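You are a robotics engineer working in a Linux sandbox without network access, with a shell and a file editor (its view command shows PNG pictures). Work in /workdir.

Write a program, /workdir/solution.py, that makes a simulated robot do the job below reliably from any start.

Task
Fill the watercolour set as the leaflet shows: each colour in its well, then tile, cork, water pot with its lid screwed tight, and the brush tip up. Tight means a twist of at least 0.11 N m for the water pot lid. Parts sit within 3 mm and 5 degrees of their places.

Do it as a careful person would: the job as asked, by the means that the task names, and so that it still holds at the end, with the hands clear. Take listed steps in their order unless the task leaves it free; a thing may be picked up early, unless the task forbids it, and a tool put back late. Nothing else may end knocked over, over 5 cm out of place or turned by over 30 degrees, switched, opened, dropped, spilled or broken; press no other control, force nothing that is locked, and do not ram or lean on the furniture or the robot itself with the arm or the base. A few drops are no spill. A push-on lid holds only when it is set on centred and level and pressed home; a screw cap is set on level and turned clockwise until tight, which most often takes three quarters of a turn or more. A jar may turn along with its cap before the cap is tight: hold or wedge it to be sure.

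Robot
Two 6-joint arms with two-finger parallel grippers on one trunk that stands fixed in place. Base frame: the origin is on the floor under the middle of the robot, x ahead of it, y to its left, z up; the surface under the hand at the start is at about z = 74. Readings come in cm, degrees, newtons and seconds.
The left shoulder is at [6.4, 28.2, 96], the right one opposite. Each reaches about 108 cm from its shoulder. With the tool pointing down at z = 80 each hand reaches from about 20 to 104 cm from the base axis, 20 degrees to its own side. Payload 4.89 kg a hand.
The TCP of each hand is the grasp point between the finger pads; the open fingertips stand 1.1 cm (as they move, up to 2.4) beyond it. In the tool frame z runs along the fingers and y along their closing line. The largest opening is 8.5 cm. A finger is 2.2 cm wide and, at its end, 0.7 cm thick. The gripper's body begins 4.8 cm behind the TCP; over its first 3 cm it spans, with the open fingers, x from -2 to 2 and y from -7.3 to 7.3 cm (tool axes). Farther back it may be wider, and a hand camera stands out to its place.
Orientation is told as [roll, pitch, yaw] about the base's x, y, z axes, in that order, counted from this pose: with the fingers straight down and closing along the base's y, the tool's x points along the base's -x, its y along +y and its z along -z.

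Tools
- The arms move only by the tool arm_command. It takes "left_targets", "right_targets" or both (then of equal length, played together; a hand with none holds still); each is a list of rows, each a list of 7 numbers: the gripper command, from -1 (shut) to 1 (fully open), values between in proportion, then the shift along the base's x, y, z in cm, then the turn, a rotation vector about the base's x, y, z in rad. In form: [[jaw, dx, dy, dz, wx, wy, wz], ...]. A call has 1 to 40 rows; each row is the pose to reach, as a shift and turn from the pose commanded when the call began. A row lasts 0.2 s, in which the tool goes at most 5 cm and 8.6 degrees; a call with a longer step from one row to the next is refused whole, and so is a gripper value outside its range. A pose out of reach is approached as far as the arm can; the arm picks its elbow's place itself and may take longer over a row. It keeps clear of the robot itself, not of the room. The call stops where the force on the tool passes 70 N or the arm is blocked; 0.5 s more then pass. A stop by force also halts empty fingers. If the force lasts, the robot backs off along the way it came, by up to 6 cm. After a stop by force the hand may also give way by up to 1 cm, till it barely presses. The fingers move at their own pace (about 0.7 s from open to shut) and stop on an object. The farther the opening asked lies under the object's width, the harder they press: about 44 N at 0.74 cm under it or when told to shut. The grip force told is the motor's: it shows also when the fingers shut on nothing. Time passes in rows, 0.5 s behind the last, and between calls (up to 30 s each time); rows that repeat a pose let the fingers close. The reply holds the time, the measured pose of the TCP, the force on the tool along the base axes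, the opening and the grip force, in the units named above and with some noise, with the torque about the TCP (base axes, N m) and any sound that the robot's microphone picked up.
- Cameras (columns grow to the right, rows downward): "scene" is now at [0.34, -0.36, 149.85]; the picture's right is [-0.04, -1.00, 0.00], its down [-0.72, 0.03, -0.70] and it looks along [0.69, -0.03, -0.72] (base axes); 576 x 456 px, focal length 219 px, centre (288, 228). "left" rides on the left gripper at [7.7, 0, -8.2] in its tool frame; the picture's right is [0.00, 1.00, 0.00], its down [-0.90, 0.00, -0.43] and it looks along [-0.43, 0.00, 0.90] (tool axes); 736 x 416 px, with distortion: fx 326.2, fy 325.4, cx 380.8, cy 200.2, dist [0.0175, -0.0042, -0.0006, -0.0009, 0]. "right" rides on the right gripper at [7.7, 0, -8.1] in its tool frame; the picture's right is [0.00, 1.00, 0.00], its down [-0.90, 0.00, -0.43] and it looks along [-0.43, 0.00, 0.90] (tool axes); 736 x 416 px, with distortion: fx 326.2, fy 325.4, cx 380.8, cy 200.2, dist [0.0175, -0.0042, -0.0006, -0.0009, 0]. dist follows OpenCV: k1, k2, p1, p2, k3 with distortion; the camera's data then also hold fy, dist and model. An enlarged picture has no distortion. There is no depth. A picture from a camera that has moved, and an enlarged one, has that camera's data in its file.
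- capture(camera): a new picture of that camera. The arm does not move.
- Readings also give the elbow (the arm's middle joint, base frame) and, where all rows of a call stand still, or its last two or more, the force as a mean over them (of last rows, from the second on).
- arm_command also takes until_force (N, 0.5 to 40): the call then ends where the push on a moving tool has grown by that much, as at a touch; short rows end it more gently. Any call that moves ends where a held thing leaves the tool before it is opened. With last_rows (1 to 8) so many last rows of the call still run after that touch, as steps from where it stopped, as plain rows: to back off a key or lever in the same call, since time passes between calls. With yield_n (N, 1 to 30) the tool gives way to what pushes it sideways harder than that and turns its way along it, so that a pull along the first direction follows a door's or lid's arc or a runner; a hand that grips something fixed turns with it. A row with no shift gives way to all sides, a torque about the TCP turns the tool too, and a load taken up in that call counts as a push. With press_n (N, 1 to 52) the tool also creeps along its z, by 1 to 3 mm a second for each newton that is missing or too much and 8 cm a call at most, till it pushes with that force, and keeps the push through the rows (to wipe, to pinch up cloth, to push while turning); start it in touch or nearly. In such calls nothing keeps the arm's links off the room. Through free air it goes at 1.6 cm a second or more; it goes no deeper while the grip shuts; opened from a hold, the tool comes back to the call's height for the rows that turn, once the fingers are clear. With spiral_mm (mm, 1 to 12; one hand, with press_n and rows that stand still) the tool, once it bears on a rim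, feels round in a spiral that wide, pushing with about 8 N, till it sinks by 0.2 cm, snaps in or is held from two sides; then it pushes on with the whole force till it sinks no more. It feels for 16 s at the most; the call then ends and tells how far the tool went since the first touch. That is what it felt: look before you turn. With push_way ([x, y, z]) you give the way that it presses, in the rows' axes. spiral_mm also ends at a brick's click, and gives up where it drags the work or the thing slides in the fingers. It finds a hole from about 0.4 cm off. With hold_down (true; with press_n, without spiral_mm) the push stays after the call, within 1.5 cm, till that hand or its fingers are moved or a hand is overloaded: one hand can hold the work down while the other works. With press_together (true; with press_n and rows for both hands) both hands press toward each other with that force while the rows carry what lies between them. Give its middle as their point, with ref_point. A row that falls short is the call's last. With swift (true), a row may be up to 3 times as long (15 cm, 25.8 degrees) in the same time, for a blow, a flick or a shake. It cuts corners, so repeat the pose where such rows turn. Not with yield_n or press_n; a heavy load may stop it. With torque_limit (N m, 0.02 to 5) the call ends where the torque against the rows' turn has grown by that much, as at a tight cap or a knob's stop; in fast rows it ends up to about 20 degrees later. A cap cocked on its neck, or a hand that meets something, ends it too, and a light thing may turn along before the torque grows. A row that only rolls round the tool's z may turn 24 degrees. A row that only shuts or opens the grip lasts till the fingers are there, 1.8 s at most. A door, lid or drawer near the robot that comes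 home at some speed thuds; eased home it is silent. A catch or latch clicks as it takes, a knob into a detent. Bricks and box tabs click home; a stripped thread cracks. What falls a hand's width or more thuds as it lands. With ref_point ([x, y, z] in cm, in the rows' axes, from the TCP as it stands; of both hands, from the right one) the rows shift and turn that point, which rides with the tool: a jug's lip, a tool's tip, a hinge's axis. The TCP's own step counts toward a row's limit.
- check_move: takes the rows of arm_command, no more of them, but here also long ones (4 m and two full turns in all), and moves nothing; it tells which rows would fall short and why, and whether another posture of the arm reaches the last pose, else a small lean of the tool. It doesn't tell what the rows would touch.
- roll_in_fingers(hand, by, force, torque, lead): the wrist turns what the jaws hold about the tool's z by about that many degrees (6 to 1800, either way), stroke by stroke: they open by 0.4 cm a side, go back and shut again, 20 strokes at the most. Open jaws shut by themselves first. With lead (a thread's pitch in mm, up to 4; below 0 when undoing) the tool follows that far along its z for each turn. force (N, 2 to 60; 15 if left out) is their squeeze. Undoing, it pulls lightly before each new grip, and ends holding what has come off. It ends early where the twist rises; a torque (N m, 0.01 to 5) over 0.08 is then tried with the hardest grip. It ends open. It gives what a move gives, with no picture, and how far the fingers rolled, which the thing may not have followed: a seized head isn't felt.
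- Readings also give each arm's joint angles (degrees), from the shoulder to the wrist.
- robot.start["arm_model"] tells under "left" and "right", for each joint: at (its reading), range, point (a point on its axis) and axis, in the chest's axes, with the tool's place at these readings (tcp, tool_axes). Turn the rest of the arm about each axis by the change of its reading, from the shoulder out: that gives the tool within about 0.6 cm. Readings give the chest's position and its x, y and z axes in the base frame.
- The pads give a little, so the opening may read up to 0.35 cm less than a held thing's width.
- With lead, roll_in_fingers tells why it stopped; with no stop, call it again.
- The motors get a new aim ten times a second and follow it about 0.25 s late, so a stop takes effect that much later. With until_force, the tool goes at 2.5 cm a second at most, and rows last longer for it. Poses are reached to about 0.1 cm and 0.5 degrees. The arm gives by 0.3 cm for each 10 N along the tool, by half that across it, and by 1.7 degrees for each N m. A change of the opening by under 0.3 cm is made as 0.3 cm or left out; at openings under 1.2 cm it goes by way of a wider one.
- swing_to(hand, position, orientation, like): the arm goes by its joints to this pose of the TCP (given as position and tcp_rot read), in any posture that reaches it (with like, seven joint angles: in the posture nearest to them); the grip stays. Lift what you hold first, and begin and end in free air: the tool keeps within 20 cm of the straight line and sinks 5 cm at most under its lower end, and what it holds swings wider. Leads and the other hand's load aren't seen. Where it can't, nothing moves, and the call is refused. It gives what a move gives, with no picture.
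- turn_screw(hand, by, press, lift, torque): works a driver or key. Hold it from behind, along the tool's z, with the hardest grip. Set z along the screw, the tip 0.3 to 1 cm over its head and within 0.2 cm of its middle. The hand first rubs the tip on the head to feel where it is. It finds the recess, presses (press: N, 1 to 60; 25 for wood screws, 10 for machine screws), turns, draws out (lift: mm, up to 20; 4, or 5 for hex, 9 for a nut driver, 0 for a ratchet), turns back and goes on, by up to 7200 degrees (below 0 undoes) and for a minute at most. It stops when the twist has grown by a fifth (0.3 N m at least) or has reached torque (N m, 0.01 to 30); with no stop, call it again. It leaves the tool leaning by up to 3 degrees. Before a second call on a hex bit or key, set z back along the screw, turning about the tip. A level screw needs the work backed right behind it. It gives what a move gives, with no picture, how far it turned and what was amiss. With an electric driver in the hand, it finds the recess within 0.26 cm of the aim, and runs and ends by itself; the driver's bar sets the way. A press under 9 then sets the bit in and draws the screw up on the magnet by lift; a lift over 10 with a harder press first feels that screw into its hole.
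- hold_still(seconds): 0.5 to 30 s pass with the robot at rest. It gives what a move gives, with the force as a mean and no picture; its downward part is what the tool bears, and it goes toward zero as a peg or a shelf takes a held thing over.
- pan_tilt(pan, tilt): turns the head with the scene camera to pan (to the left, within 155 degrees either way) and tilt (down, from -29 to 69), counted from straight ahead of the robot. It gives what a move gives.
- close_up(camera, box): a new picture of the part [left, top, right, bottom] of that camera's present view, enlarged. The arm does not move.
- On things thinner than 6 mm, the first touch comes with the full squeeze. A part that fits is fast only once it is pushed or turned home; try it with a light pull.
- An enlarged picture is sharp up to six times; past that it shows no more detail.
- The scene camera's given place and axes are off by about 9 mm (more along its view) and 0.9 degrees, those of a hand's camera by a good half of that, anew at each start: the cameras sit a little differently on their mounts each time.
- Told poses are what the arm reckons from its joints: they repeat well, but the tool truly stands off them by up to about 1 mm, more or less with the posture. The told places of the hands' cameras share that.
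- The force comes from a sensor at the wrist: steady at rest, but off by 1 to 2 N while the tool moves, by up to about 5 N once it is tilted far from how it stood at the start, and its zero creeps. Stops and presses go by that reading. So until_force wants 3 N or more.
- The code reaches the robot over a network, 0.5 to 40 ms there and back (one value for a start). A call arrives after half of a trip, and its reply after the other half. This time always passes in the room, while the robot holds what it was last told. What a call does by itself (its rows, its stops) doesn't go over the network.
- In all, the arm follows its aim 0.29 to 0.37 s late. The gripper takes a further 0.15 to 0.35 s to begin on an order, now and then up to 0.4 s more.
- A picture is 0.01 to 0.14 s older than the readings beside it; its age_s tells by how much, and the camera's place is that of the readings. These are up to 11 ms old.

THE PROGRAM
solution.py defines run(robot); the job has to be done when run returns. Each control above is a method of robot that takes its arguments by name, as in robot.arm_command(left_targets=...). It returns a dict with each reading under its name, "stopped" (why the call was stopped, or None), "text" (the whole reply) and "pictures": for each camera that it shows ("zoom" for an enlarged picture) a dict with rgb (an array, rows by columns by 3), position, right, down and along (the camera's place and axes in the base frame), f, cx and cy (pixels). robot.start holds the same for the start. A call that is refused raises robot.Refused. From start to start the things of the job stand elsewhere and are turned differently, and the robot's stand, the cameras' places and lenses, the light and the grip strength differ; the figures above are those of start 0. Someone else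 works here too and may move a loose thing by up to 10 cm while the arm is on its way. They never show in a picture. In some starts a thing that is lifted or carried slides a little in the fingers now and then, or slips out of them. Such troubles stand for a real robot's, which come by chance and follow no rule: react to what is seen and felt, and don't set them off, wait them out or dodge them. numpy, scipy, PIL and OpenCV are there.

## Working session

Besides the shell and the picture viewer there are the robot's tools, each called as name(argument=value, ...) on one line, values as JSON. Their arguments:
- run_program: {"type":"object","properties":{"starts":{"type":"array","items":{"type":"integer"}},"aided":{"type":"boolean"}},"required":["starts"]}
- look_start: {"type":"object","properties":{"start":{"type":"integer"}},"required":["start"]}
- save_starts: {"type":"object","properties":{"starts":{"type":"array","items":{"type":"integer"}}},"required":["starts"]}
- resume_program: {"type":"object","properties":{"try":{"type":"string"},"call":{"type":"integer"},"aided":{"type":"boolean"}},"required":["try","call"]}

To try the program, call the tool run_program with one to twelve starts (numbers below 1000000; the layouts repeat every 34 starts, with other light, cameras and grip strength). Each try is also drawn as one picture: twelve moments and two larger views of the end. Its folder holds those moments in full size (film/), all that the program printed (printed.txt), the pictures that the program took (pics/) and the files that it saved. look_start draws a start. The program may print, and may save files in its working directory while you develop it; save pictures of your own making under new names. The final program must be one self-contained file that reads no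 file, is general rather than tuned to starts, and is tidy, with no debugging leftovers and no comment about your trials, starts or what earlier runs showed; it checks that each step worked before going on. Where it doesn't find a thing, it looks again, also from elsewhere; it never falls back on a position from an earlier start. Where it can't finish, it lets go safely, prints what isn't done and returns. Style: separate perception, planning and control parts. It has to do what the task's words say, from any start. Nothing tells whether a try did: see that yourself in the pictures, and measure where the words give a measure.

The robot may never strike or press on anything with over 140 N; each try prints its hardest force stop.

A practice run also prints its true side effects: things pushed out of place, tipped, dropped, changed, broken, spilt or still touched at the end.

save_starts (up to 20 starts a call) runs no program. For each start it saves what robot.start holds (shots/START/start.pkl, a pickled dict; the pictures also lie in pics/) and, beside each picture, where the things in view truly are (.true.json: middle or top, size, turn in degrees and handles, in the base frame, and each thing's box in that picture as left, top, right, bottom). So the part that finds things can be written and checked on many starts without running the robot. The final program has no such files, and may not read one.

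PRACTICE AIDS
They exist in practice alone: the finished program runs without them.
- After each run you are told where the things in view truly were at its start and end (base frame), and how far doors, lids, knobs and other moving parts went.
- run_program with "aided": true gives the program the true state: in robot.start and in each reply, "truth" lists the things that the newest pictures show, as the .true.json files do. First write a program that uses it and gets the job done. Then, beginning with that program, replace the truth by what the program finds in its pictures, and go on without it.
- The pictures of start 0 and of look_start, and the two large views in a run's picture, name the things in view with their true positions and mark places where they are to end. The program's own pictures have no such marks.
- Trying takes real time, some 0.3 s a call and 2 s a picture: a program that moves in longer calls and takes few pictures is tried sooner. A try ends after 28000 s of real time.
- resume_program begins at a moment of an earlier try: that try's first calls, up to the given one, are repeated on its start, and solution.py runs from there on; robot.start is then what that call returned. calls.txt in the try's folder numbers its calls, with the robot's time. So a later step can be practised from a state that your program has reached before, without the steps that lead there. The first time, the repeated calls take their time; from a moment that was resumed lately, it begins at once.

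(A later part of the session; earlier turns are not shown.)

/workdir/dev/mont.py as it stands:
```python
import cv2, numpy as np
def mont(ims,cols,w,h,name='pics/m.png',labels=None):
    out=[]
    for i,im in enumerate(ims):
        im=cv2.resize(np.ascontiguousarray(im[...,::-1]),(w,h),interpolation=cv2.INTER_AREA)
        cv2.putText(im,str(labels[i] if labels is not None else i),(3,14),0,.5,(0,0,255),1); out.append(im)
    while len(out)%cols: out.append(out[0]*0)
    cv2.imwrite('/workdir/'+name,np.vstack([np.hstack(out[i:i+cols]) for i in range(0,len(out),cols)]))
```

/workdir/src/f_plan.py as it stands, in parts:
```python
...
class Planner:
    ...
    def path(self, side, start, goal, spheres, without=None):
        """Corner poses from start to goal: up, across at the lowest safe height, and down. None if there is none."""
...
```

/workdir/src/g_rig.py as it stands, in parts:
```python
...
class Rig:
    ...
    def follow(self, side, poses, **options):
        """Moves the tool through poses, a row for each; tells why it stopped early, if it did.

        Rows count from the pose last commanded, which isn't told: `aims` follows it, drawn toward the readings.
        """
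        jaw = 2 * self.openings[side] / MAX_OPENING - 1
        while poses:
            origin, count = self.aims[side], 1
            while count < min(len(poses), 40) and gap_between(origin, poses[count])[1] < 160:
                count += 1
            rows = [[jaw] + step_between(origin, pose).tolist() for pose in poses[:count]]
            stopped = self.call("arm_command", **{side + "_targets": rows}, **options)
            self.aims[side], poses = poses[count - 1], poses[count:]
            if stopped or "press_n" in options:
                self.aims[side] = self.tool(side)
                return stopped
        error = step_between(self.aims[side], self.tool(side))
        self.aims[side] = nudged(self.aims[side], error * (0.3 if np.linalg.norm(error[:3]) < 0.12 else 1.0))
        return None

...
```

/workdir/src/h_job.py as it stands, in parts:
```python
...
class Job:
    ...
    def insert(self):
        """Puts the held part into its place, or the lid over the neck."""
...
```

run_program(starts=[4012,4013,4014,4015,4016,4017,4018,4019,4020,4021,4022,4023])

```text
start 4012: the program ran to its end; ended at 673 s after 350 calls; force stops 0; side effects: none; picture: runs/033_start4012/film.png
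truly, at the start (base frame, cm): pan holder middle [79.6, -7.0, 76.0], turned -90.0 degrees; yellow paint pan middle [62.3, -22.1, 74.8], turned -135.0 degrees; orange paint pan middle [70.2, 35.3, 74.8], turned 50.0 degrees; red paint pan middle [66.8, -48.8, 74.8], turned 32.0 degrees; pink paint pan middle [56.4, 3.0, 74.8], turned -101.0 degrees; purple paint pan middle [67.7, -41.3, 75.7], turned 174.0 degrees; blue paint pan middle [66.1, 18.1, 75.3], turned 124.0 degrees; teal paint pan middle [81.9, 13.5, 75.7], turned -82.0 degrees; green paint pan middle [74.8, -39.8, 75.7], turned -178.0 degrees; brown paint pan middle [80.9, 35.3, 74.8], turned -126.0 degrees; beige paint pan middle [87.3, -47.7, 75.5], turned -53.0 degrees; grey paint pan middle [92.7, -18.5, 75.7], turned 75.0 degrees; black paint pan middle [78.7, 27.1, 75.7], turned 4.0 degrees; mixing tile middle [91.8, 26.0, 75.7], turned -112.0 degrees; cork dabbing block middle [91.7, 14.6, 76.0], turned 14.0 degrees; square water pot middle [82.8, -33.2, 76.9], turned -160.0 degrees
truly, at the end (base frame, cm): pan holder middle [79.6, -7.0, 76.0], turned -90.0 degrees; yellow paint pan middle [86.1, 4.0, 77.2], turned -90.0 degrees; orange paint pan middle [86.1, -0.4, 77.2], turned 90.0 degrees; red paint pan middle [86.0, -4.9, 77.2], turned 90.0 degrees; pink paint pan middle [86.0, -9.2, 77.2], turned -90.0 degrees; purple paint pan middle [86.0, -13.6, 77.2], turned -90.0 degrees; blue paint pan middle [86.0, -18.0, 77.2], turned 90.0 degrees; teal paint pan middle [80.4, 4.0, 77.2], turned -90.0 degrees; green paint pan middle [80.4, -0.4, 77.2], turned -90.0 degrees; brown paint pan middle [80.4, -4.8, 77.2], turned -90.0 degrees; beige paint pan middle [80.4, -9.2, 77.2], turned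 -90.0 degrees; grey paint pan middle [80.5, -13.6, 77.2], turned 90.0 degrees; black paint pan middle [80.4, -18.0, 77.2], turned 90.0 degrees; mixing tile middle [74.0, 1.2, 77.2], turned 90.0 degrees; cork dabbing block middle [74.0, -7.2, 77.5], turned 90.0 degrees; square water pot middle [74.0, -13.6, 78.4], turned 179.0 degrees
The set is filled.

start 4013: the program ran to its end; ended at 790 s after 405 calls; force stops 0; side effects: none; picture: runs/033_start4013/film.png
truly, at the start (base frame, cm): pan holder middle [79.6, -12.0, 76.0], turned -90.0 degrees; yellow paint pan middle [59.3, -23.6, 74.8], turned 144.0 degrees; orange paint pan middle [83.3, 22.2, 75.7], turned -116.0 degrees; red paint pan middle [82.7, -44.0, 75.7], turned -128.0 degrees; pink paint pan middle [66.1, -14.2, 75.3], turned 21.0 degrees; purple paint pan middle [59.8, -37.0, 74.8], turned 145.0 degrees; blue paint pan middle [72.8, 27.1, 75.7], turned -87.0 degrees; teal paint pan middle [94.2, 1.1, 75.7], turned 95.0 degrees; green paint pan middle [61.1, -30.7, 74.8], turned -91.0 degrees; brown paint pan middle [83.2, 30.5, 74.8], turned -127.0 degrees; beige paint pan middle [92.3, -53.2, 75.2], turned -94.0 degrees; grey paint pan middle [85.4, -30.4, 75.7], turned 8.0 degrees; black paint pan middle [72.6, 13.2, 75.7], turned 114.0 degrees; mixing tile middle [96.9, 21.5, 75.7], turned -110.0 degrees; cork dabbing block middle [89.2, 8.4, 76.0], turned 175.0 degrees; square water pot middle [84.2, -53.9, 76.5], turned -92.0 degrees
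truly, at the end (base frame, cm): pan holder middle [79.7, -12.0, 76.0], turned -90.0 degrees; yellow paint pan middle [86.1, -1.0, 77.2], turned 90.0 degrees; orange paint pan middle [86.1, -5.4, 77.2], turned -90.0 degrees; red paint pan middle [86.1, -9.7, 77.2], turned -90.0 degrees; pink paint pan middle [86.1, -14.2, 77.2], turned -90.0 degrees; purple paint pan middle [86.1, -18.6, 77.2], turned 90.0 degrees; blue paint pan middle [86.1, -23.0, 77.2], turned -90.0 degrees; teal paint pan middle [80.5, -1.0, 77.2], turned 90.0 degrees; green paint pan middle [80.5, -5.4, 77.2], turned -90.0 degrees; brown paint pan middle [80.5, -9.8, 77.2], turned -90.0 degrees; beige paint pan middle [80.5, -14.2, 77.2], turned -90.0 degrees; grey paint pan middle [80.4, -18.6, 77.2], turned 90.0 degrees; black paint pan middle [80.5, -23.0, 77.2], turned 90.0 degrees; mixing tile middle [74.0, -3.8, 77.2], turned 90.0 degrees; cork dabbing block middle [74.0, -12.2, 77.5], turned 90.0 degrees; square water pot middle [74.1, -18.6, 78.4], turned -91.0 degrees
blue: the hand didn't arrive (stopped in row 20 (right hand): the held thing left the tool; the commanded pose is now the measured one); looking again
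pink: the part isn't where it was measured; looking again
tile: the fingers didn't close on the part; looking again
The set is filled.

start 4014: the program ran to its end; ended at 701 s after 357 calls; force stops 0; side effects: none; picture: runs/033_start4014/film.png
truly, at the start (base frame, cm): pan holder middle [74.6, -17.0, 76.0], turned -90.0 degrees; yellow paint pan middle [61.5, -30.8, 75.3], turned -8.0 degrees; orange paint pan middle [86.0, 7.3, 75.7], turned -113.0 degrees; red paint pan middle [92.8, -52.0, 75.7], turned 73.0 degrees; pink paint pan middle [61.8, 7.0, 75.4], turned -78.0 degrees; purple paint pan middle [64.0, -44.8, 75.7], turned 46.0 degrees; blue paint pan middle [61.3, 14.0, 75.3], turned -98.0 degrees; teal paint pan middle [81.3, 1.4, 75.7], turned 15.0 degrees; green paint pan middle [51.2, -38.8, 74.8], turned 130.0 degrees; brown paint pan middle [94.9, 8.7, 75.2], turned -175.0 degrees; beige paint pan middle [85.8, -59.3, 74.8], turned -72.0 degrees; grey paint pan middle [88.7, -35.6, 75.7], turned -132.0 degrees; black paint pan middle [72.4, 24.3, 75.3], turned 57.0 degrees; mixing tile middle [89.7, 16.7, 75.7], turned 173.0 degrees; cork dabbing block middle [89.9, -5.8, 76.0], turned 48.0 degrees; square water pot middle [76.9, -59.3, 76.6], turned -32.0 degrees
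truly, at the end (base frame, cm): pan holder middle [74.6, -17.0, 76.0], turned -90.0 degrees; yellow paint pan middle [81.1, -6.0, 77.2], turned 90.0 degrees; orange paint pan middle [81.0, -10.4, 77.2], turned -90.0 degrees; red paint pan middle [81.0, -14.8, 77.2], turned 90.0 degrees; pink paint pan middle [81.0, -19.2, 77.2], turned -90.0 degrees; purple paint pan middle [81.0, -23.6, 77.2], turned 90.0 degrees; blue paint pan middle [81.0, -28.0, 77.2], turned -90.0 degrees; teal paint pan middle [75.4, -6.0, 77.2], turned -90.0 degrees; green paint pan middle [75.4, -10.4, 77.2], turned 90.0 degrees; brown paint pan middle [75.4, -14.7, 77.2], turned 90.0 degrees; beige paint pan middle [75.5, -19.2, 77.2], turned -90.0 degrees; grey paint pan middle [75.4, -23.6, 77.2], turned -90.0 degrees; black paint pan middle [75.4, -28.0, 77.2], turned -90.0 degrees; mixing tile middle [69.1, -8.8, 77.2], turned 90.0 degrees; cork dabbing block middle [69.0, -17.2, 77.5], turned 90.0 degrees; square water pot middle [69.0, -23.6, 78.4], turned -1.0 degrees
The set is filled.

start 4015: the program ran to its end; ended at 779 s after 414 calls; force stops 0; side effects: none; picture: runs/033_start4015/film.png
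truly, at the start (base frame, cm): pan holder middle [74.6, -17.0, 76.0], turned -90.0 degrees; yellow paint pan middle [52.6, -51.0, 74.8], turned -52.0 degrees; orange paint pan middle [76.1, 21.4, 75.7], turned 90.0 degrees; red paint pan middle [86.2, -58.3, 75.2], turned 96.0 degrees; pink paint pan middle [54.5, -7.5, 74.8], turned -169.0 degrees; purple paint pan middle [64.9, -52.7, 75.7], turned -36.0 degrees; blue paint pan middle [57.8, 12.1, 74.8], turned 43.0 degrees; teal paint pan middle [81.3, 5.8, 75.7], turned -105.0 degrees; green paint pan middle [61.2, -39.7, 75.2], turned 178.0 degrees; brown paint pan middle [86.7, 22.1, 75.7], turned -142.0 degrees; beige paint pan middle [77.5, -59.6, 74.8], turned 88.0 degrees; grey paint pan middle [84.0, -35.2, 75.7], turned 143.0 degrees; black paint pan middle [68.2, 14.6, 75.7], turned 86.0 degrees; mixing tile middle [94.8, 13.8, 75.5], turned 105.0 degrees; cork dabbing block middle [88.5, 3.0, 76.0], turned 142.0 degrees; square water pot middle [76.9, -50.7, 76.9], turned -79.0 degrees
truly, at the end (base frame, cm): pan holder middle [74.8, -16.9, 76.0], turned -90.0 degrees; yellow paint pan middle [81.1, -5.9, 77.2], turned -90.0 degrees; orange paint pan middle [81.2, -10.3, 77.2], turned 90.0 degrees; red paint pan middle [81.2, -14.7, 77.2], turned -90.0 degrees; pink paint pan middle [81.2, -19.1, 77.2], turned 90.0 degrees; purple paint pan middle [81.2, -23.5, 77.2], turned -90.0 degrees; blue paint pan middle [81.3, -27.9, 77.2], turned 90.0 degrees; teal paint pan middle [75.6, -5.9, 77.2], turned -90.0 degrees; green paint pan middle [75.6, -10.3, 77.2], turned -90.0 degrees; brown paint pan middle [75.6, -14.7, 77.2], turned -90.0 degrees; beige paint pan middle [75.6, -19.1, 77.2],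 turned 90.0 degrees; grey paint pan middle [75.6, -23.5, 77.2], turned 90.0 degrees; black paint pan middle [75.7, -27.9, 77.2], turned 91.0 degrees; mixing tile middle [69.2, -8.8, 77.2], turned 90.0 degrees; cork dabbing block middle [69.2, -17.2, 77.5], turned 90.0 degrees; square water pot middle [69.2, -23.6, 78.4], turned -91.0 degrees
blue: the hand didn't arrive (stopped in row 16 (right hand): the held thing left the tool; the commanded pose is now the measured one); looking again
beige: the hand didn't arrive (stopped in row 11 (right hand): the held thing left the tool; the commanded pose is now the measured one); looking again
The set is filled.

start 4016: the program ran to its end; ended at 714 s after 360 calls; force stops 0; side effects: none; picture: runs/033_start4016/film.png
truly, at the start (base frame, cm): pan holder middle [79.6, -12.0, 76.0], turned -90.0 degrees; yellow paint pan middle [74.4, -43.7, 75.7], turned -136.0 degrees; orange paint pan middle [99.4, 14.7, 75.4], turned 134.0 degrees; red paint pan middle [90.8, -50.6, 75.7], turned -90.0 degrees; pink paint pan middle [72.6, 8.0, 75.7], turned -94.0 degrees; purple paint pan middle [71.0, -49.3, 75.7], turned 94.0 degrees; blue paint pan middle [68.7, 26.8, 75.7], turned 156.0 degrees; teal paint pan middle [80.6, 8.0, 75.7], turned -94.0 degrees; green paint pan middle [57.2, -25.9, 74.8], turned -15.0 degrees; brown paint pan middle [84.5, 14.1, 75.7], turned 108.0 degrees; beige paint pan middle [80.5, -50.4, 75.7], turned -128.0 degrees; grey paint pan middle [93.0, -27.6, 75.7], turned -135.0 degrees; black paint pan middle [58.8, 13.7, 74.8], turned 166.0 degrees; mixing tile middle [93.3, 26.4, 75.7], turned -102.0 degrees; cork dabbing block middle [94.4, -1.2, 76.0],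 turned -55.0 degrees; square water pot middle [88.1, -37.3, 76.9], turned 26.0 degrees
truly, at the end (base frame, cm): pan holder middle [79.5, -12.1, 76.0], turned -90.0 degrees; yellow paint pan middle [86.0, -1.1, 77.2], turned -90.0 degrees; orange paint pan middle [86.0, -5.5, 77.2], turned 90.0 degrees; red paint pan middle [85.9, -9.9, 77.2], turned -90.0 degrees; pink paint pan middle [86.0, -14.3, 77.2], turned -90.0 degrees; purple paint pan middle [86.0, -18.6, 77.2], turned 90.0 degrees; blue paint pan middle [86.0, -23.1, 77.2], turned 90.0 degrees; teal paint pan middle [80.4, -1.0, 77.2], turned -90.0 degrees; green paint pan middle [80.4, -5.4, 77.2], turned 90.0 degrees; brown paint pan middle [80.4, -9.9, 77.2], turned 90.0 degrees; beige paint pan middle [80.3, -14.2, 77.2], turned -90.0 degrees; grey paint pan middle [80.3, -18.7, 77.2], turned -90.0 degrees; black paint pan middle [80.4, -23.1, 77.2], turned 89.0 degrees; mixing tile middle [73.9, -3.9, 77.2], turned 90.0 degrees; cork dabbing block middle [73.9, -12.3, 77.5], turned -90.0 degrees; square water pot middle [73.9, -18.7, 78.4], turned -1.0 degrees
lid: the part isn't where it was measured; looking again
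The set is filled.

start 4017: the program ran to its end; ended at 751 s after 405 calls; force stops 0; side effects: none; picture: runs/033_start4017/film.png
truly, at the start (base frame, cm): pan holder middle [79.6, -12.0, 76.0], turned -90.0 degrees; yellow paint pan middle [58.0, -38.1, 74.8], turned 83.0 degrees; orange paint pan middle [82.2, 25.2, 75.7], turned -131.0 degrees; pink paint pan middle [61.6, -8.1, 74.8], turned -3.0 degrees; purple paint pan middle [58.1, -29.0, 74.8], turned -174.0 degrees; blue paint pan middle [66.3, 17.3, 74.8], turned -180.0 degrees; teal paint pan middle [80.6, 8.0, 75.7], turned -94.0 degrees; green paint pan middle [71.6, -43.1, 75.7], turned 39.0 degrees; brown paint pan middle [89.2, 20.9, 75.7], turned -9.0 degrees; beige paint pan middle [78.6, -51.7, 75.7], turned -173.0 degrees; grey paint pan middle [84.8, -30.6, 75.7], turned 53.0 degrees; black paint pan middle [74.1, 26.2, 75.7], turned -19.0 degrees; mixing tile middle [92.0, 11.7, 75.7], turned -129.0 degrees; cork dabbing block middle [96.6, 2.5, 76.0], turned -13.0 degrees; square water pot middle [100.5, -48.7, 76.6], turned 169.0 degrees; pocket brush middle [94.9, -12.7, 76.4], turned 0.0 degrees
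truly, at the end (base frame, cm): pan holder middle [79.8, -11.9, 76.0], turned -90.0 degrees; yellow paint pan middle [86.2, -0.9, 77.2], turned 90.0 degrees; orange paint pan middle [86.2, -5.3, 77.2], turned -90.0 degrees; red paint pan middle [86.2, -9.7, 77.2], turned 90.0 degrees; pink paint pan middle [86.2, -14.1, 77.2], turned -90.0 degrees; purple paint pan middle [86.3, -18.5, 77.2], turned -90.0 degrees; blue paint pan middle [86.3, -22.9, 77.2], turned -90.0 degrees; teal paint pan middle [80.6, -0.9, 77.2], turned -90.0 degrees; green paint pan middle [80.6, -5.3, 77.2], turned 90.0 degrees; brown paint pan middle [80.6, -9.7, 77.2], turned -90.0 degrees; beige paint pan middle [80.6, -14.1, 77.2], turned -90.0 degrees; grey paint pan middle [80.7, -18.5, 77.2], turned 90.0 degrees; black paint pan middle [80.7, -22.9, 77.2], turned -90.0 degrees; mixing tile middle [74.1, -3.8, 77.2], turned 90.0 degrees; cork dabbing block middle [74.2, -12.2, 77.5], turned -90.0 degrees; square water pot middle [74.3, -18.5, 78.4], turned -180.0 degrees
tile: the hand didn't arrive (stopped in row 4 (left hand): the held thing left the tool; the commanded pose is now the measured one); looking again
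The set is filled.

start 4018: the program ran to its end; ended at 685 s after 378 calls; force stops 0; side effects: none; picture: runs/033_start4018/film.png
truly, at the start (base frame, cm): pan holder middle [69.6, -17.0, 76.0], turned -90.0 degrees; yellow paint pan middle [51.6, -49.8, 74.8], turned -76.0 degrees; orange paint pan middle [74.1, 9.1, 75.7], turned -97.0 degrees; red paint pan middle [78.0, -47.3, 75.7], turned 30.0 degrees; pink paint pan middle [52.0, -12.6, 74.8], turned -130.0 degrees; purple paint pan middle [56.1, -43.5, 75.3], turned -93.0 degrees; blue paint pan middle [50.0, 9.6, 74.8], turned -68.0 degrees; teal paint pan middle [75.0, 4.1, 75.7], turned 106.0 degrees; green paint pan middle [62.6, -39.9, 75.7], turned -40.0 degrees; brown paint pan middle [78.0, 21.9, 75.7], turned -77.0 degrees; beige paint pan middle [72.8, -46.7, 75.7], turned 179.0 degrees; grey paint pan middle [82.9, -6.2, 75.7], turned 124.0 degrees; black paint pan middle [68.1, 12.0, 75.7], turned 125.0 degrees; mixing tile middle [84.7, 13.4, 75.7], turned -15.0 degrees; cork dabbing block middle [84.2, 1.4, 76.0], turned 6.0 degrees; square water pot middle [81.1, -54.4, 76.9], turned -105.0 degrees
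truly, at the end (base frame, cm): pan holder middle [69.7, -17.0, 76.0], turned -90.0 degrees; yellow paint pan middle [76.1, -6.0, 77.2], turned -90.0 degrees; orange paint pan middle [76.1, -10.4, 77.2], turned -90.0 degrees; red paint pan middle [76.0, -14.8, 77.2], turned 90.0 degrees; pink paint pan middle [76.1, -19.1, 77.2], turned -90.0 degrees; purple paint pan middle [76.1, -23.6, 77.2], turned -90.0 degrees; blue paint pan middle [76.1, -28.0, 77.2], turned -90.0 degrees; teal paint pan middle [70.4, -6.0, 77.2], turned 89.0 degrees; green paint pan middle [70.5, -10.4, 77.2], turned -90.0 degrees; brown paint pan middle [70.4, -14.8, 77.2], turned -90.0 degrees; beige paint pan middle [70.5, -19.2, 77.2], turned -90.0 degrees; grey paint pan middle [70.5, -23.6, 77.2], turned 90.0 degrees; black paint pan middle [70.5, -27.9, 77.2], turned 90.0 degrees; mixing tile middle [64.0, -8.8, 77.2], turned -90.0 degrees; cork dabbing block middle [64.0, -17.1, 77.5], turned -90.0 degrees; square water pot middle [64.1, -23.6, 78.4], turned -91.0 degrees
yellow: the hand didn't arrive (stopped in row 7 (right hand): the held thing left the tool; the commanded pose is now the measured one); looking again
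beige: the hand didn't arrive (stopped in row 7 (right hand): the held thing left the tool; the commanded pose is now the measured one); looking again
The set is filled.

start 4019: the program ran to its end; ended at 683 s after 345 calls; force stops 0; side effects: none; picture: runs/033_start4019/film.png
truly, at the start (base frame, cm): pan holder middle [74.6, -12.0, 76.0], turned -90.0 degrees; yellow paint pan middle [51.1, -26.7, 74.8], turned -130.0 degrees; orange paint pan middle [89.8, 14.2, 75.7], turned -160.0 degrees; red paint pan middle [83.4, -37.8, 75.7], turned -25.0 degrees; pink paint pan middle [61.8, 12.0, 75.4], turned 155.0 degrees; purple paint pan middle [61.1, -44.5, 75.3], turned 25.0 degrees; blue paint pan middle [65.9, 25.9, 75.7], turned -59.0 degrees; teal paint pan middle [77.0, 9.9, 75.7], turned 159.0 degrees; green paint pan middle [69.6, -44.0, 75.7], turned 93.0 degrees; brown paint pan middle [94.6, 20.4, 75.4], turned -52.0 degrees; beige paint pan middle [61.0, -53.1, 74.8], turned 9.0 degrees; grey paint pan middle [91.4, -31.5, 75.7], turned -20.0 degrees; black paint pan middle [61.4, 19.4, 75.2], turned -176.0 degrees; mixing tile middle [87.1, 26.0, 75.7], turned -101.0 degrees; cork dabbing block middle [88.9, 3.4, 76.0], turned 111.0 degrees; square water pot middle [94.4, -41.7, 76.8], turned 149.0 degrees
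truly, at the end (base frame, cm): pan holder middle [74.6, -12.0, 76.0], turned -90.0 degrees; yellow paint pan middle [81.0, -1.0, 77.2], turned -90.0 degrees; orange paint pan middle [81.0, -5.4, 77.2], turned -90.0 degrees; red paint pan middle [81.0, -9.8, 77.2], turned -90.0 degrees; pink paint pan middle [81.0, -14.2, 77.2], turned 90.0 degrees; purple paint pan middle [81.0, -18.6, 77.2], turned 90.0 degrees; blue paint pan middle [81.0, -23.0, 77.2], turned -90.0 degrees; teal paint pan middle [75.4, -1.0, 77.2], turned 90.0 degrees; green paint pan middle [75.5, -5.4, 77.2], turned 89.0 degrees; brown paint pan middle [75.4, -9.8, 77.2], turned 90.0 degrees; beige paint pan middle [75.5, -14.2, 77.2], turned 90.0 degrees; grey paint pan middle [75.4, -18.6, 77.2], turned -90.0 degrees; black paint pan middle [75.4, -23.0, 77.2], turned 90.0 degrees; mixing tile middle [69.1, -3.8, 77.2], turned 90.0 degrees; cork dabbing block middle [69.0, -12.2, 77.5], turned 90.0 degrees; square water pot middle [69.0, -18.6, 78.4], turned 179.0 degrees
The set is filled.

start 4020: the program ran to its end; ended at 731 s after 383 calls; force stops 0; side effects: none; picture: runs/033_start4020/film.png
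truly, at the start (base frame, cm): pan holder middle [74.6, -17.0, 76.0], turned -90.0 degrees; yellow paint pan middle [60.7, -54.0, 75.3], turned -3.0 degrees; orange paint pan middle [94.7, 11.2, 75.4], turned -145.0 degrees; red paint pan middle [75.6, -59.7, 74.8], turned -50.0 degrees; pink paint pan middle [56.3, -6.5, 74.8], turned -123.0 degrees; purple paint pan middle [55.1, -37.1, 74.8], turned -26.0 degrees; blue paint pan middle [64.9, 17.0, 75.7], turned 62.0 degrees; teal paint pan middle [91.0, 0.9, 75.7], turned 20.0 degrees; green paint pan middle [64.1, -37.7, 75.7], turned 59.0 degrees; brown paint pan middle [79.5, 9.7, 75.7], turned -101.0 degrees; beige paint pan middle [83.6, -51.3, 75.7], turned 6.0 degrees; grey paint pan middle [75.6, -37.0, 75.7], turned -91.0 degrees; black paint pan middle [67.6, 10.5, 75.7], turned -95.0 degrees; mixing tile middle [80.3, 17.9, 75.7], turned 96.0 degrees; cork dabbing block middle [90.2, -6.2, 76.0], turned 62.0 degrees; square water pot middle [76.6, -50.4, 76.9], turned -162.0 degrees
truly, at the end (base frame, cm): pan holder middle [74.7, -17.0, 76.0], turned -90.0 degrees; yellow paint pan middle [81.0, -6.0, 77.2], turned 90.0 degrees; orange paint pan middle [81.1, -10.4, 77.2], turned -91.0 degrees; red paint pan middle [81.1, -14.8, 77.2], turned -90.0 degrees; pink paint pan middle [81.1, -19.2, 77.2], turned -90.0 degrees; purple paint pan middle [81.1, -23.5, 77.2], turned -90.0 degrees; blue paint pan middle [81.1, -27.9, 77.2], turned 90.0 degrees; teal paint pan middle [75.5, -6.0, 77.2], turned 90.0 degrees; green paint pan middle [75.5, -10.4, 77.2], turned 90.0 degrees; brown paint pan middle [75.5, -14.8, 77.2], turned -90.0 degrees; beige paint pan middle [75.5, -19.2, 77.2], turned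 90.0 degrees; grey paint pan middle [75.5, -23.6, 77.2], turned -90.0 degrees; black paint pan middle [75.5, -28.0, 77.2], turned -90.0 degrees; mixing tile middle [69.0, -8.8, 77.2], turned 90.0 degrees; cork dabbing block middle [69.1, -17.2, 77.5], turned 90.0 degrees; square water pot middle [69.1, -23.6, 78.4], turned 179.0 degrees
yellow: the part isn't where it was measured; looking again
The set is filled.

start 4021: the program ran to its end; ended at 680 s after 352 calls; force stops 0; side effects: none; picture: runs/033_start4021/film.png
truly, at the start (base frame, cm): pan holder middle [69.6, -12.0, 76.0], turned -90.0 degrees; yellow paint pan middle [57.7, -49.5, 75.7], turned -170.0 degrees; orange paint pan middle [69.8, 21.3, 75.7], turned -50.0 degrees; red paint pan middle [74.2, -42.5, 75.7], turned -163.0 degrees; pink paint pan middle [55.8, -4.8, 75.3], turned 42.0 degrees; purple paint pan middle [51.5, -26.8, 74.8], turned 21.0 degrees; blue paint pan middle [55.6, 21.5, 75.3], turned 177.0 degrees; teal paint pan middle [70.5, 5.8, 75.7], turned 176.0 degrees; green paint pan middle [62.0, -30.4, 75.7], turned 150.0 degrees; brown paint pan middle [89.8, 22.2, 75.3], turned 92.0 degrees; beige paint pan middle [76.4, -49.0, 75.7], turned -99.0 degrees; grey paint pan middle [83.8, -27.3, 75.7], turned -90.0 degrees; black paint pan middle [51.8, 17.1, 74.8], turned 48.0 degrees; mixing tile middle [82.3, 13.0, 75.7], turned -122.0 degrees; cork dabbing block middle [85.5, -0.4, 76.0], turned -119.0 degrees; square water pot middle [83.3, -50.4, 76.9], turned -141.0 degrees
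truly, at the end (base frame, cm): pan holder middle [69.6, -12.0, 76.0], turned -90.0 degrees; yellow paint pan middle [76.0, -1.0, 77.2], turned -91.0 degrees; orange paint pan middle [76.0, -5.3, 77.2], turned -89.0 degrees; red paint pan middle [76.0, -9.8, 77.2], turned -90.0 degrees; pink paint pan middle [76.0, -14.1, 77.2], turned 90.0 degrees; purple paint pan middle [76.0, -18.6, 77.2], turned 90.0 degrees; blue paint pan middle [76.0, -22.9, 77.2], turned 90.0 degrees; teal paint pan middle [70.4, -0.9, 77.2], turned 90.0 degrees; green paint pan middle [70.4, -5.4, 77.2], turned 91.0 degrees; brown paint pan middle [70.4, -9.7, 77.2], turned 90.0 degrees; beige paint pan middle [70.4, -14.1, 77.2], turned -90.0 degrees; grey paint pan middle [70.4, -18.5, 77.2], turned -90.0 degrees; black paint pan middle [70.4, -23.0, 77.2], turned 91.0 degrees; mixing tile middle [64.0, -3.7, 77.2], turned 90.0 degrees; cork dabbing block middle [64.0, -12.2, 77.5], turned -90.0 degrees; square water pot middle [64.0, -18.5, 78.4], turned -91.0 degrees
The set is filled.

start 4022: the program ran to its end; ended at 727 s after 374 calls; force stops 0; side effects: none; picture: runs/033_start4022/film.png
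truly, at the start (base frame, cm): pan holder middle [79.6, -17.0, 76.0], turned -90.0 degrees; yellow paint pan middle [68.8, -46.7, 75.7], turned 140.0 degrees; orange paint pan middle [84.5, 24.6, 75.3], turned 34.0 degrees; red paint pan middle [81.6, -53.1, 75.7], turned 95.0 degrees; pink paint pan middle [57.6, -12.3, 74.8], turned -111.0 degrees; purple paint pan middle [69.7, -40.1, 75.7], turned -44.0 degrees; blue paint pan middle [66.3, 21.9, 75.3], turned -76.0 degrees; teal paint pan middle [84.1, 1.9, 75.7], turned 135.0 degrees; green paint pan middle [52.0, -33.9, 74.8], turned -29.0 degrees; brown paint pan middle [100.0, 7.5, 75.2], turned 3.0 degrees; beige paint pan middle [99.3, -44.8, 75.5], turned -90.0 degrees; grey paint pan middle [80.6, -37.0, 75.7], turned -91.0 degrees; black paint pan middle [69.9, 9.5, 75.7], turned -36.0 degrees; mixing tile middle [90.9, 18.6, 75.7], turned 84.0 degrees; cork dabbing block middle [90.3, 4.7, 76.0], turned 173.0 degrees; square water pot middle [98.5, -51.2, 76.9], turned -93.0 degrees
truly, at the end (base frame, cm): pan holder middle [79.7, -17.0, 76.0], turned -90.0 degrees; yellow paint pan middle [86.0, -6.0, 77.2], turned 90.0 degrees; orange paint pan middle [86.1, -10.4, 77.2], turned -90.0 degrees; red paint pan middle [86.1, -14.8, 77.2], turned 90.0 degrees; pink paint pan middle [86.1, -19.2, 77.2], turned -90.0 degrees; purple paint pan middle [86.0, -23.6, 77.2], turned -90.0 degrees; blue paint pan middle [86.0, -28.0, 77.2], turned -90.0 degrees; teal paint pan middle [80.5, -6.0, 77.2], turned 90.0 degrees; green paint pan middle [80.4, -10.4, 77.2], turned -90.0 degrees; brown paint pan middle [80.5, -14.8, 77.2], turned -91.0 degrees; beige paint pan middle [80.5, -19.2, 77.2], turned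 -90.0 degrees; grey paint pan middle [80.5, -23.6, 77.2], turned -90.0 degrees; black paint pan middle [80.4, -28.0, 77.2], turned -90.0 degrees; mixing tile middle [74.0, -8.8, 77.2], turned 90.0 degrees; cork dabbing block middle [74.0, -17.2, 77.5], turned 90.0 degrees; square water pot middle [74.1, -23.6, 78.4], turned -91.0 degrees
brown: the hand didn't arrive (stopped in row 19 (right hand): the held thing left the tool; the commanded pose is now the measured one); looking again
The set is filled.

start 4023: the program ran to its end; ended at 648 s after 340 calls; force stops 0; side effects: none; picture: runs/033_start4023/film.png
truly, at the start (base frame, cm): pan holder middle [59.6, -12.0, 76.0], turned -90.0 degrees; yellow paint pan middle [46.2, -45.4, 75.3], turned -59.0 degrees; orange paint pan middle [80.2, 16.8, 75.3], turned 42.0 degrees; red paint pan middle [54.8, -54.7, 74.8], turned -6.0 degrees; pink paint pan middle [41.7, 0.5, 74.8], turned -109.0 degrees; purple paint pan middle [53.2, -36.3, 75.7], turned 80.0 degrees; blue paint pan middle [54.7, 26.2, 75.7], turned 43.0 degrees; teal paint pan middle [60.6, 8.0, 75.7], turned -94.0 degrees; green paint pan middle [40.1, -24.6, 74.8], turned -165.0 degrees; brown paint pan middle [68.2, 15.4, 75.7], turned 137.0 degrees; beige paint pan middle [77.8, -50.0, 75.7], turned 98.0 degrees; grey paint pan middle [60.6, -32.0, 75.7], turned -91.0 degrees; black paint pan middle [46.3, 22.9, 75.2], turned 3.0 degrees; mixing tile middle [71.3, 29.3, 75.5], turned 96.0 degrees; cork dabbing block middle [68.4, 7.2, 76.0], turned -158.0 degrees; square water pot middle [75.3, -42.9, 76.9], turned 110.0 degrees
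truly, at the end (base frame, cm): pan holder middle [59.7, -12.0, 76.0], turned -90.0 degrees; yellow paint pan middle [66.1, -1.0, 77.2], turned -90.0 degrees; orange paint pan middle [66.1, -5.4, 77.2], turned 90.0 degrees; red paint pan middle [66.1, -9.8, 77.2], turned 90.0 degrees; pink paint pan middle [66.1, -14.2, 77.2], turned -90.0 degrees; purple paint pan middle [66.0, -18.6, 77.2], turned 90.0 degrees; blue paint pan middle [66.0, -23.0, 77.2], turned -90.0 degrees; teal paint pan middle [60.4, -1.0, 77.2], turned -90.0 degrees; green paint pan middle [60.5, -5.4, 77.2], turned -90.0 degrees; brown paint pan middle [60.4, -9.8, 77.2], turned 91.0 degrees; beige paint pan middle [60.5, -14.2, 77.2], turned 90.0 degrees; grey paint pan middle [60.5, -18.6, 77.2], turned -90.0 degrees; black paint pan middle [60.5, -23.0, 77.2], turned -89.0 degrees; mixing tile middle [54.0, -3.7, 77.2], turned 90.0 degrees; cork dabbing block middle [54.0, -12.2, 77.5], turned -90.0 degrees; square water pot middle [54.1, -18.6, 78.4], turned 89.0 degrees
The set is filled.
```

```bash
cd /workdir && python3 dev/ends.py 033; python3 dev/lidh.py 033
```

```text
033 4012:+0.5mm(0.98) 4013:+0.2mm(0.96) 4014:+0.4mm(0.98) 4015:+0.2mm(0.99) 4016:+0.3mm(0.96) 4017:+4.4mm(0.85) 4018:+0.5mm(0.98) 4019:+0.5mm(0.96) 4020:+0.5mm(0.98) 4021:+0.3mm(0.95) 4022:+0.5mm(0.94) 4023:+0.7mm(0.96)
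```

View /workdir/pics/m.png

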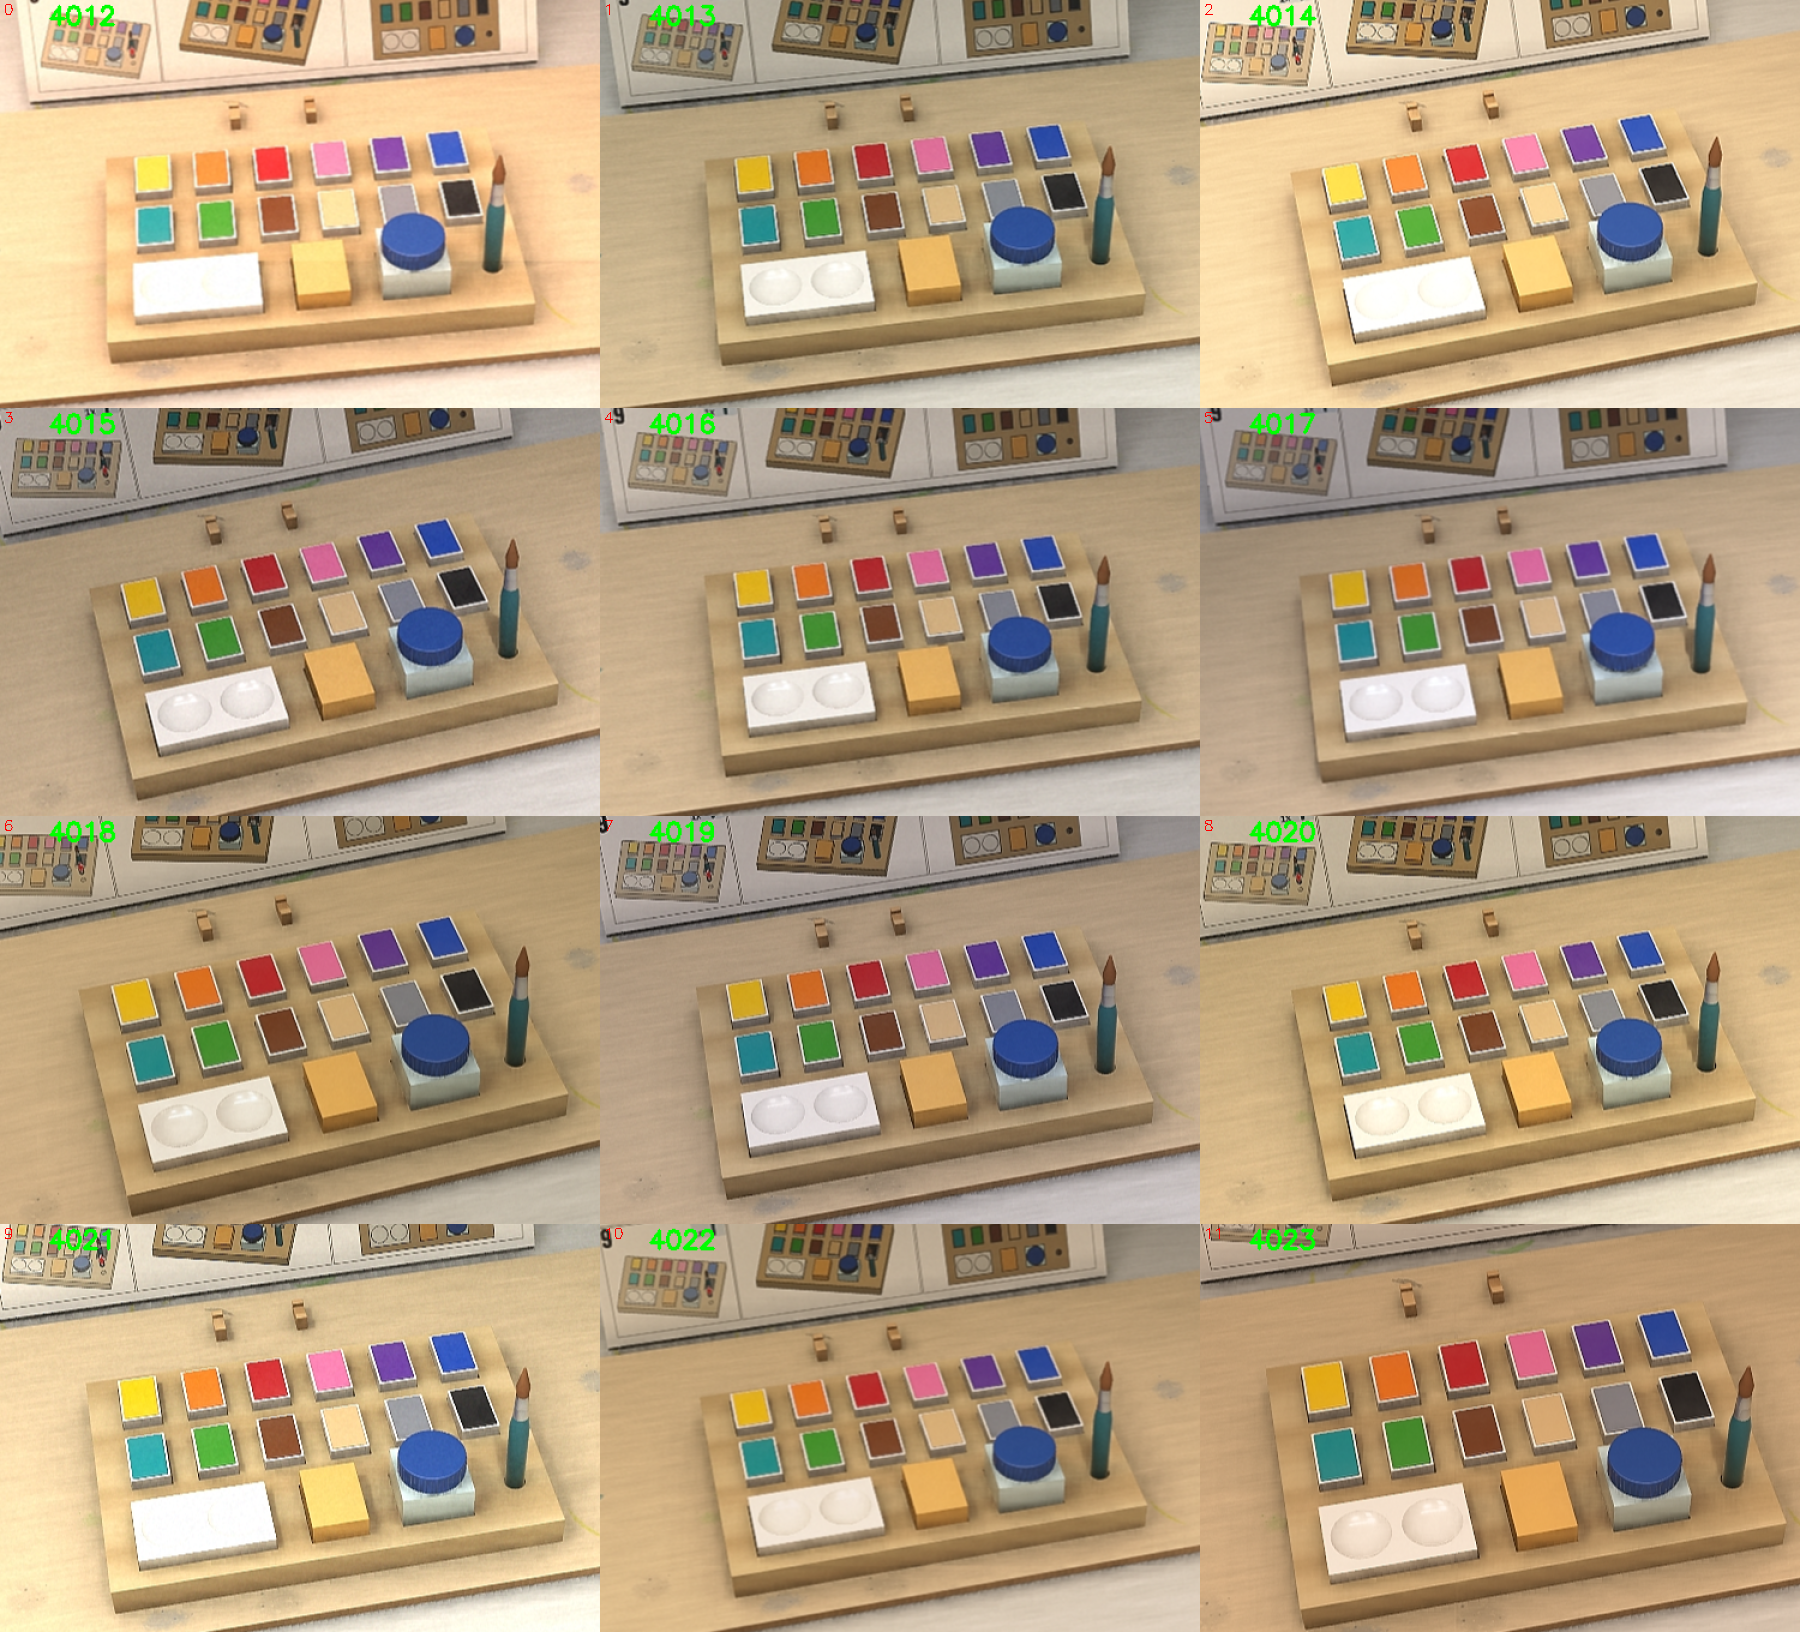

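```bash
cd /workdir && tail -75 runs/033_start4017/calls.txt | tr '\n' ';' | sed 's/arm_command/A/g'; echo; ls runs/033_start4017/pics | grep png | sort -n | tail -32 | tr '\n' ' '; ls runs/033_start4017; tail -3 runs/033_start4017/printed.txt
```

```text
331 618.1 s A;332 618.1 s close_up;333 620.2 s A;334 620.2 s close_up;335 625.9 s A;336 625.9 s close_up;337 629.0 s A;338 631.5 s A;339 632.9 s A;340 636.3 s A;341 636.3 s capture;342 639.6 s A;343 641.2 s A;344 642.8 s A;345 645.0 s A;346 645.1 s close_up;347 647.3 s A;348 647.4 s close_up;349 649.2 s A;350 649.3 s close_up;351 652.4 s A;352 654.8 s A;353 656.2 s A;354 661.1 s A;355 661.1 s capture;356 662.8 s A;357 662.8 s capture;358 666.7 s A;359 670.3 s A;360 678.7 s A;361 688.7 s A;362 690.3 s A;363 691.3 s A;364 692.3 s A;365 693.3 s A;366 694.4 s A;367 695.4 s A;368 696.4 s A;369 697.4 s A;370 698.4 s A;371 699.5 s A;372 700.5 s A;373 701.5 s A;374 702.5 s A;375 703.5 s A;376 704.6 s A;377 705.6 s A;378 706.6 s A;379 707.6 s A;380 709.7 s A;381 711.3 s A;382 711.3 s capture;383 713.9 s A;384 714.0 s close_up;385 717.4 s A;386 717.5 s close_up;387 719.9 s A;388 719.9 s close_up;389 722.8 s A;390 724.7 s A;391 726.1 s A;392 732.2 s A;393 732.2 s capture;394 741.2 s A;395 742.8 s A;396 744.5 s A;397 744.5 s capture;398 750.9 s A;399 750.9 s capture;400 751.0 s close_up;401 751.1 s close_up;402 751.1 s close_up;403 751.2 s close_up;404 751.3 s close_up;405 751.4 s close_up;
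342_zoom.png 344_zoom.png 346_zoom.png 351_right.png 357_zoom.png 359_zoom.png 361_zoom.png 366_right.png 368_right.png 372_right.png 375_zoom.png 377_zoom.png 379_zoom.png 384_right.png 389_zoom.png 391_zoom.png 393_zoom.png 399_right.png 401_right.png 427_right.png 429_zoom.png 431_zoom.png 433_zoom.png 439_right.png 443_right.png 445_scene.png 446_zoom.png 447_zoom.png 448_zoom.png 449_zoom.png 450_zoom.png 451_zoom.png calls.txt
film
film.png
pics
printed.txt
solution.py
tile: the hand didn't arrive (stopped in row 4 (left hand): the held thing left the tool; the commanded pose is now the measured one); looking again
The set is filled.
```

```bash
cd /workdir && python3 - <<'EOF'
import sys,glob,cv2,numpy as np
sys.path.insert(0,'dev')
from mont import *
d='runs/033_start4017/pics/'
ims=[cv2.imread(d+f)[...,::-1].copy() for f in ('399_right.png','401_right.png','427_right.png','443_right.png')]
fs=sorted(glob.glob('runs/033_start4016/pics/*_right.png'),key=lambda f:int(f.split('/')[-1].split('_')[0]))
ims+=[cv2.imread(f)[...,::-1].copy() for f in (fs[-3],fs[-1])]
mont(ims,2,920,520)
EOF
```

```text
(no output)
```

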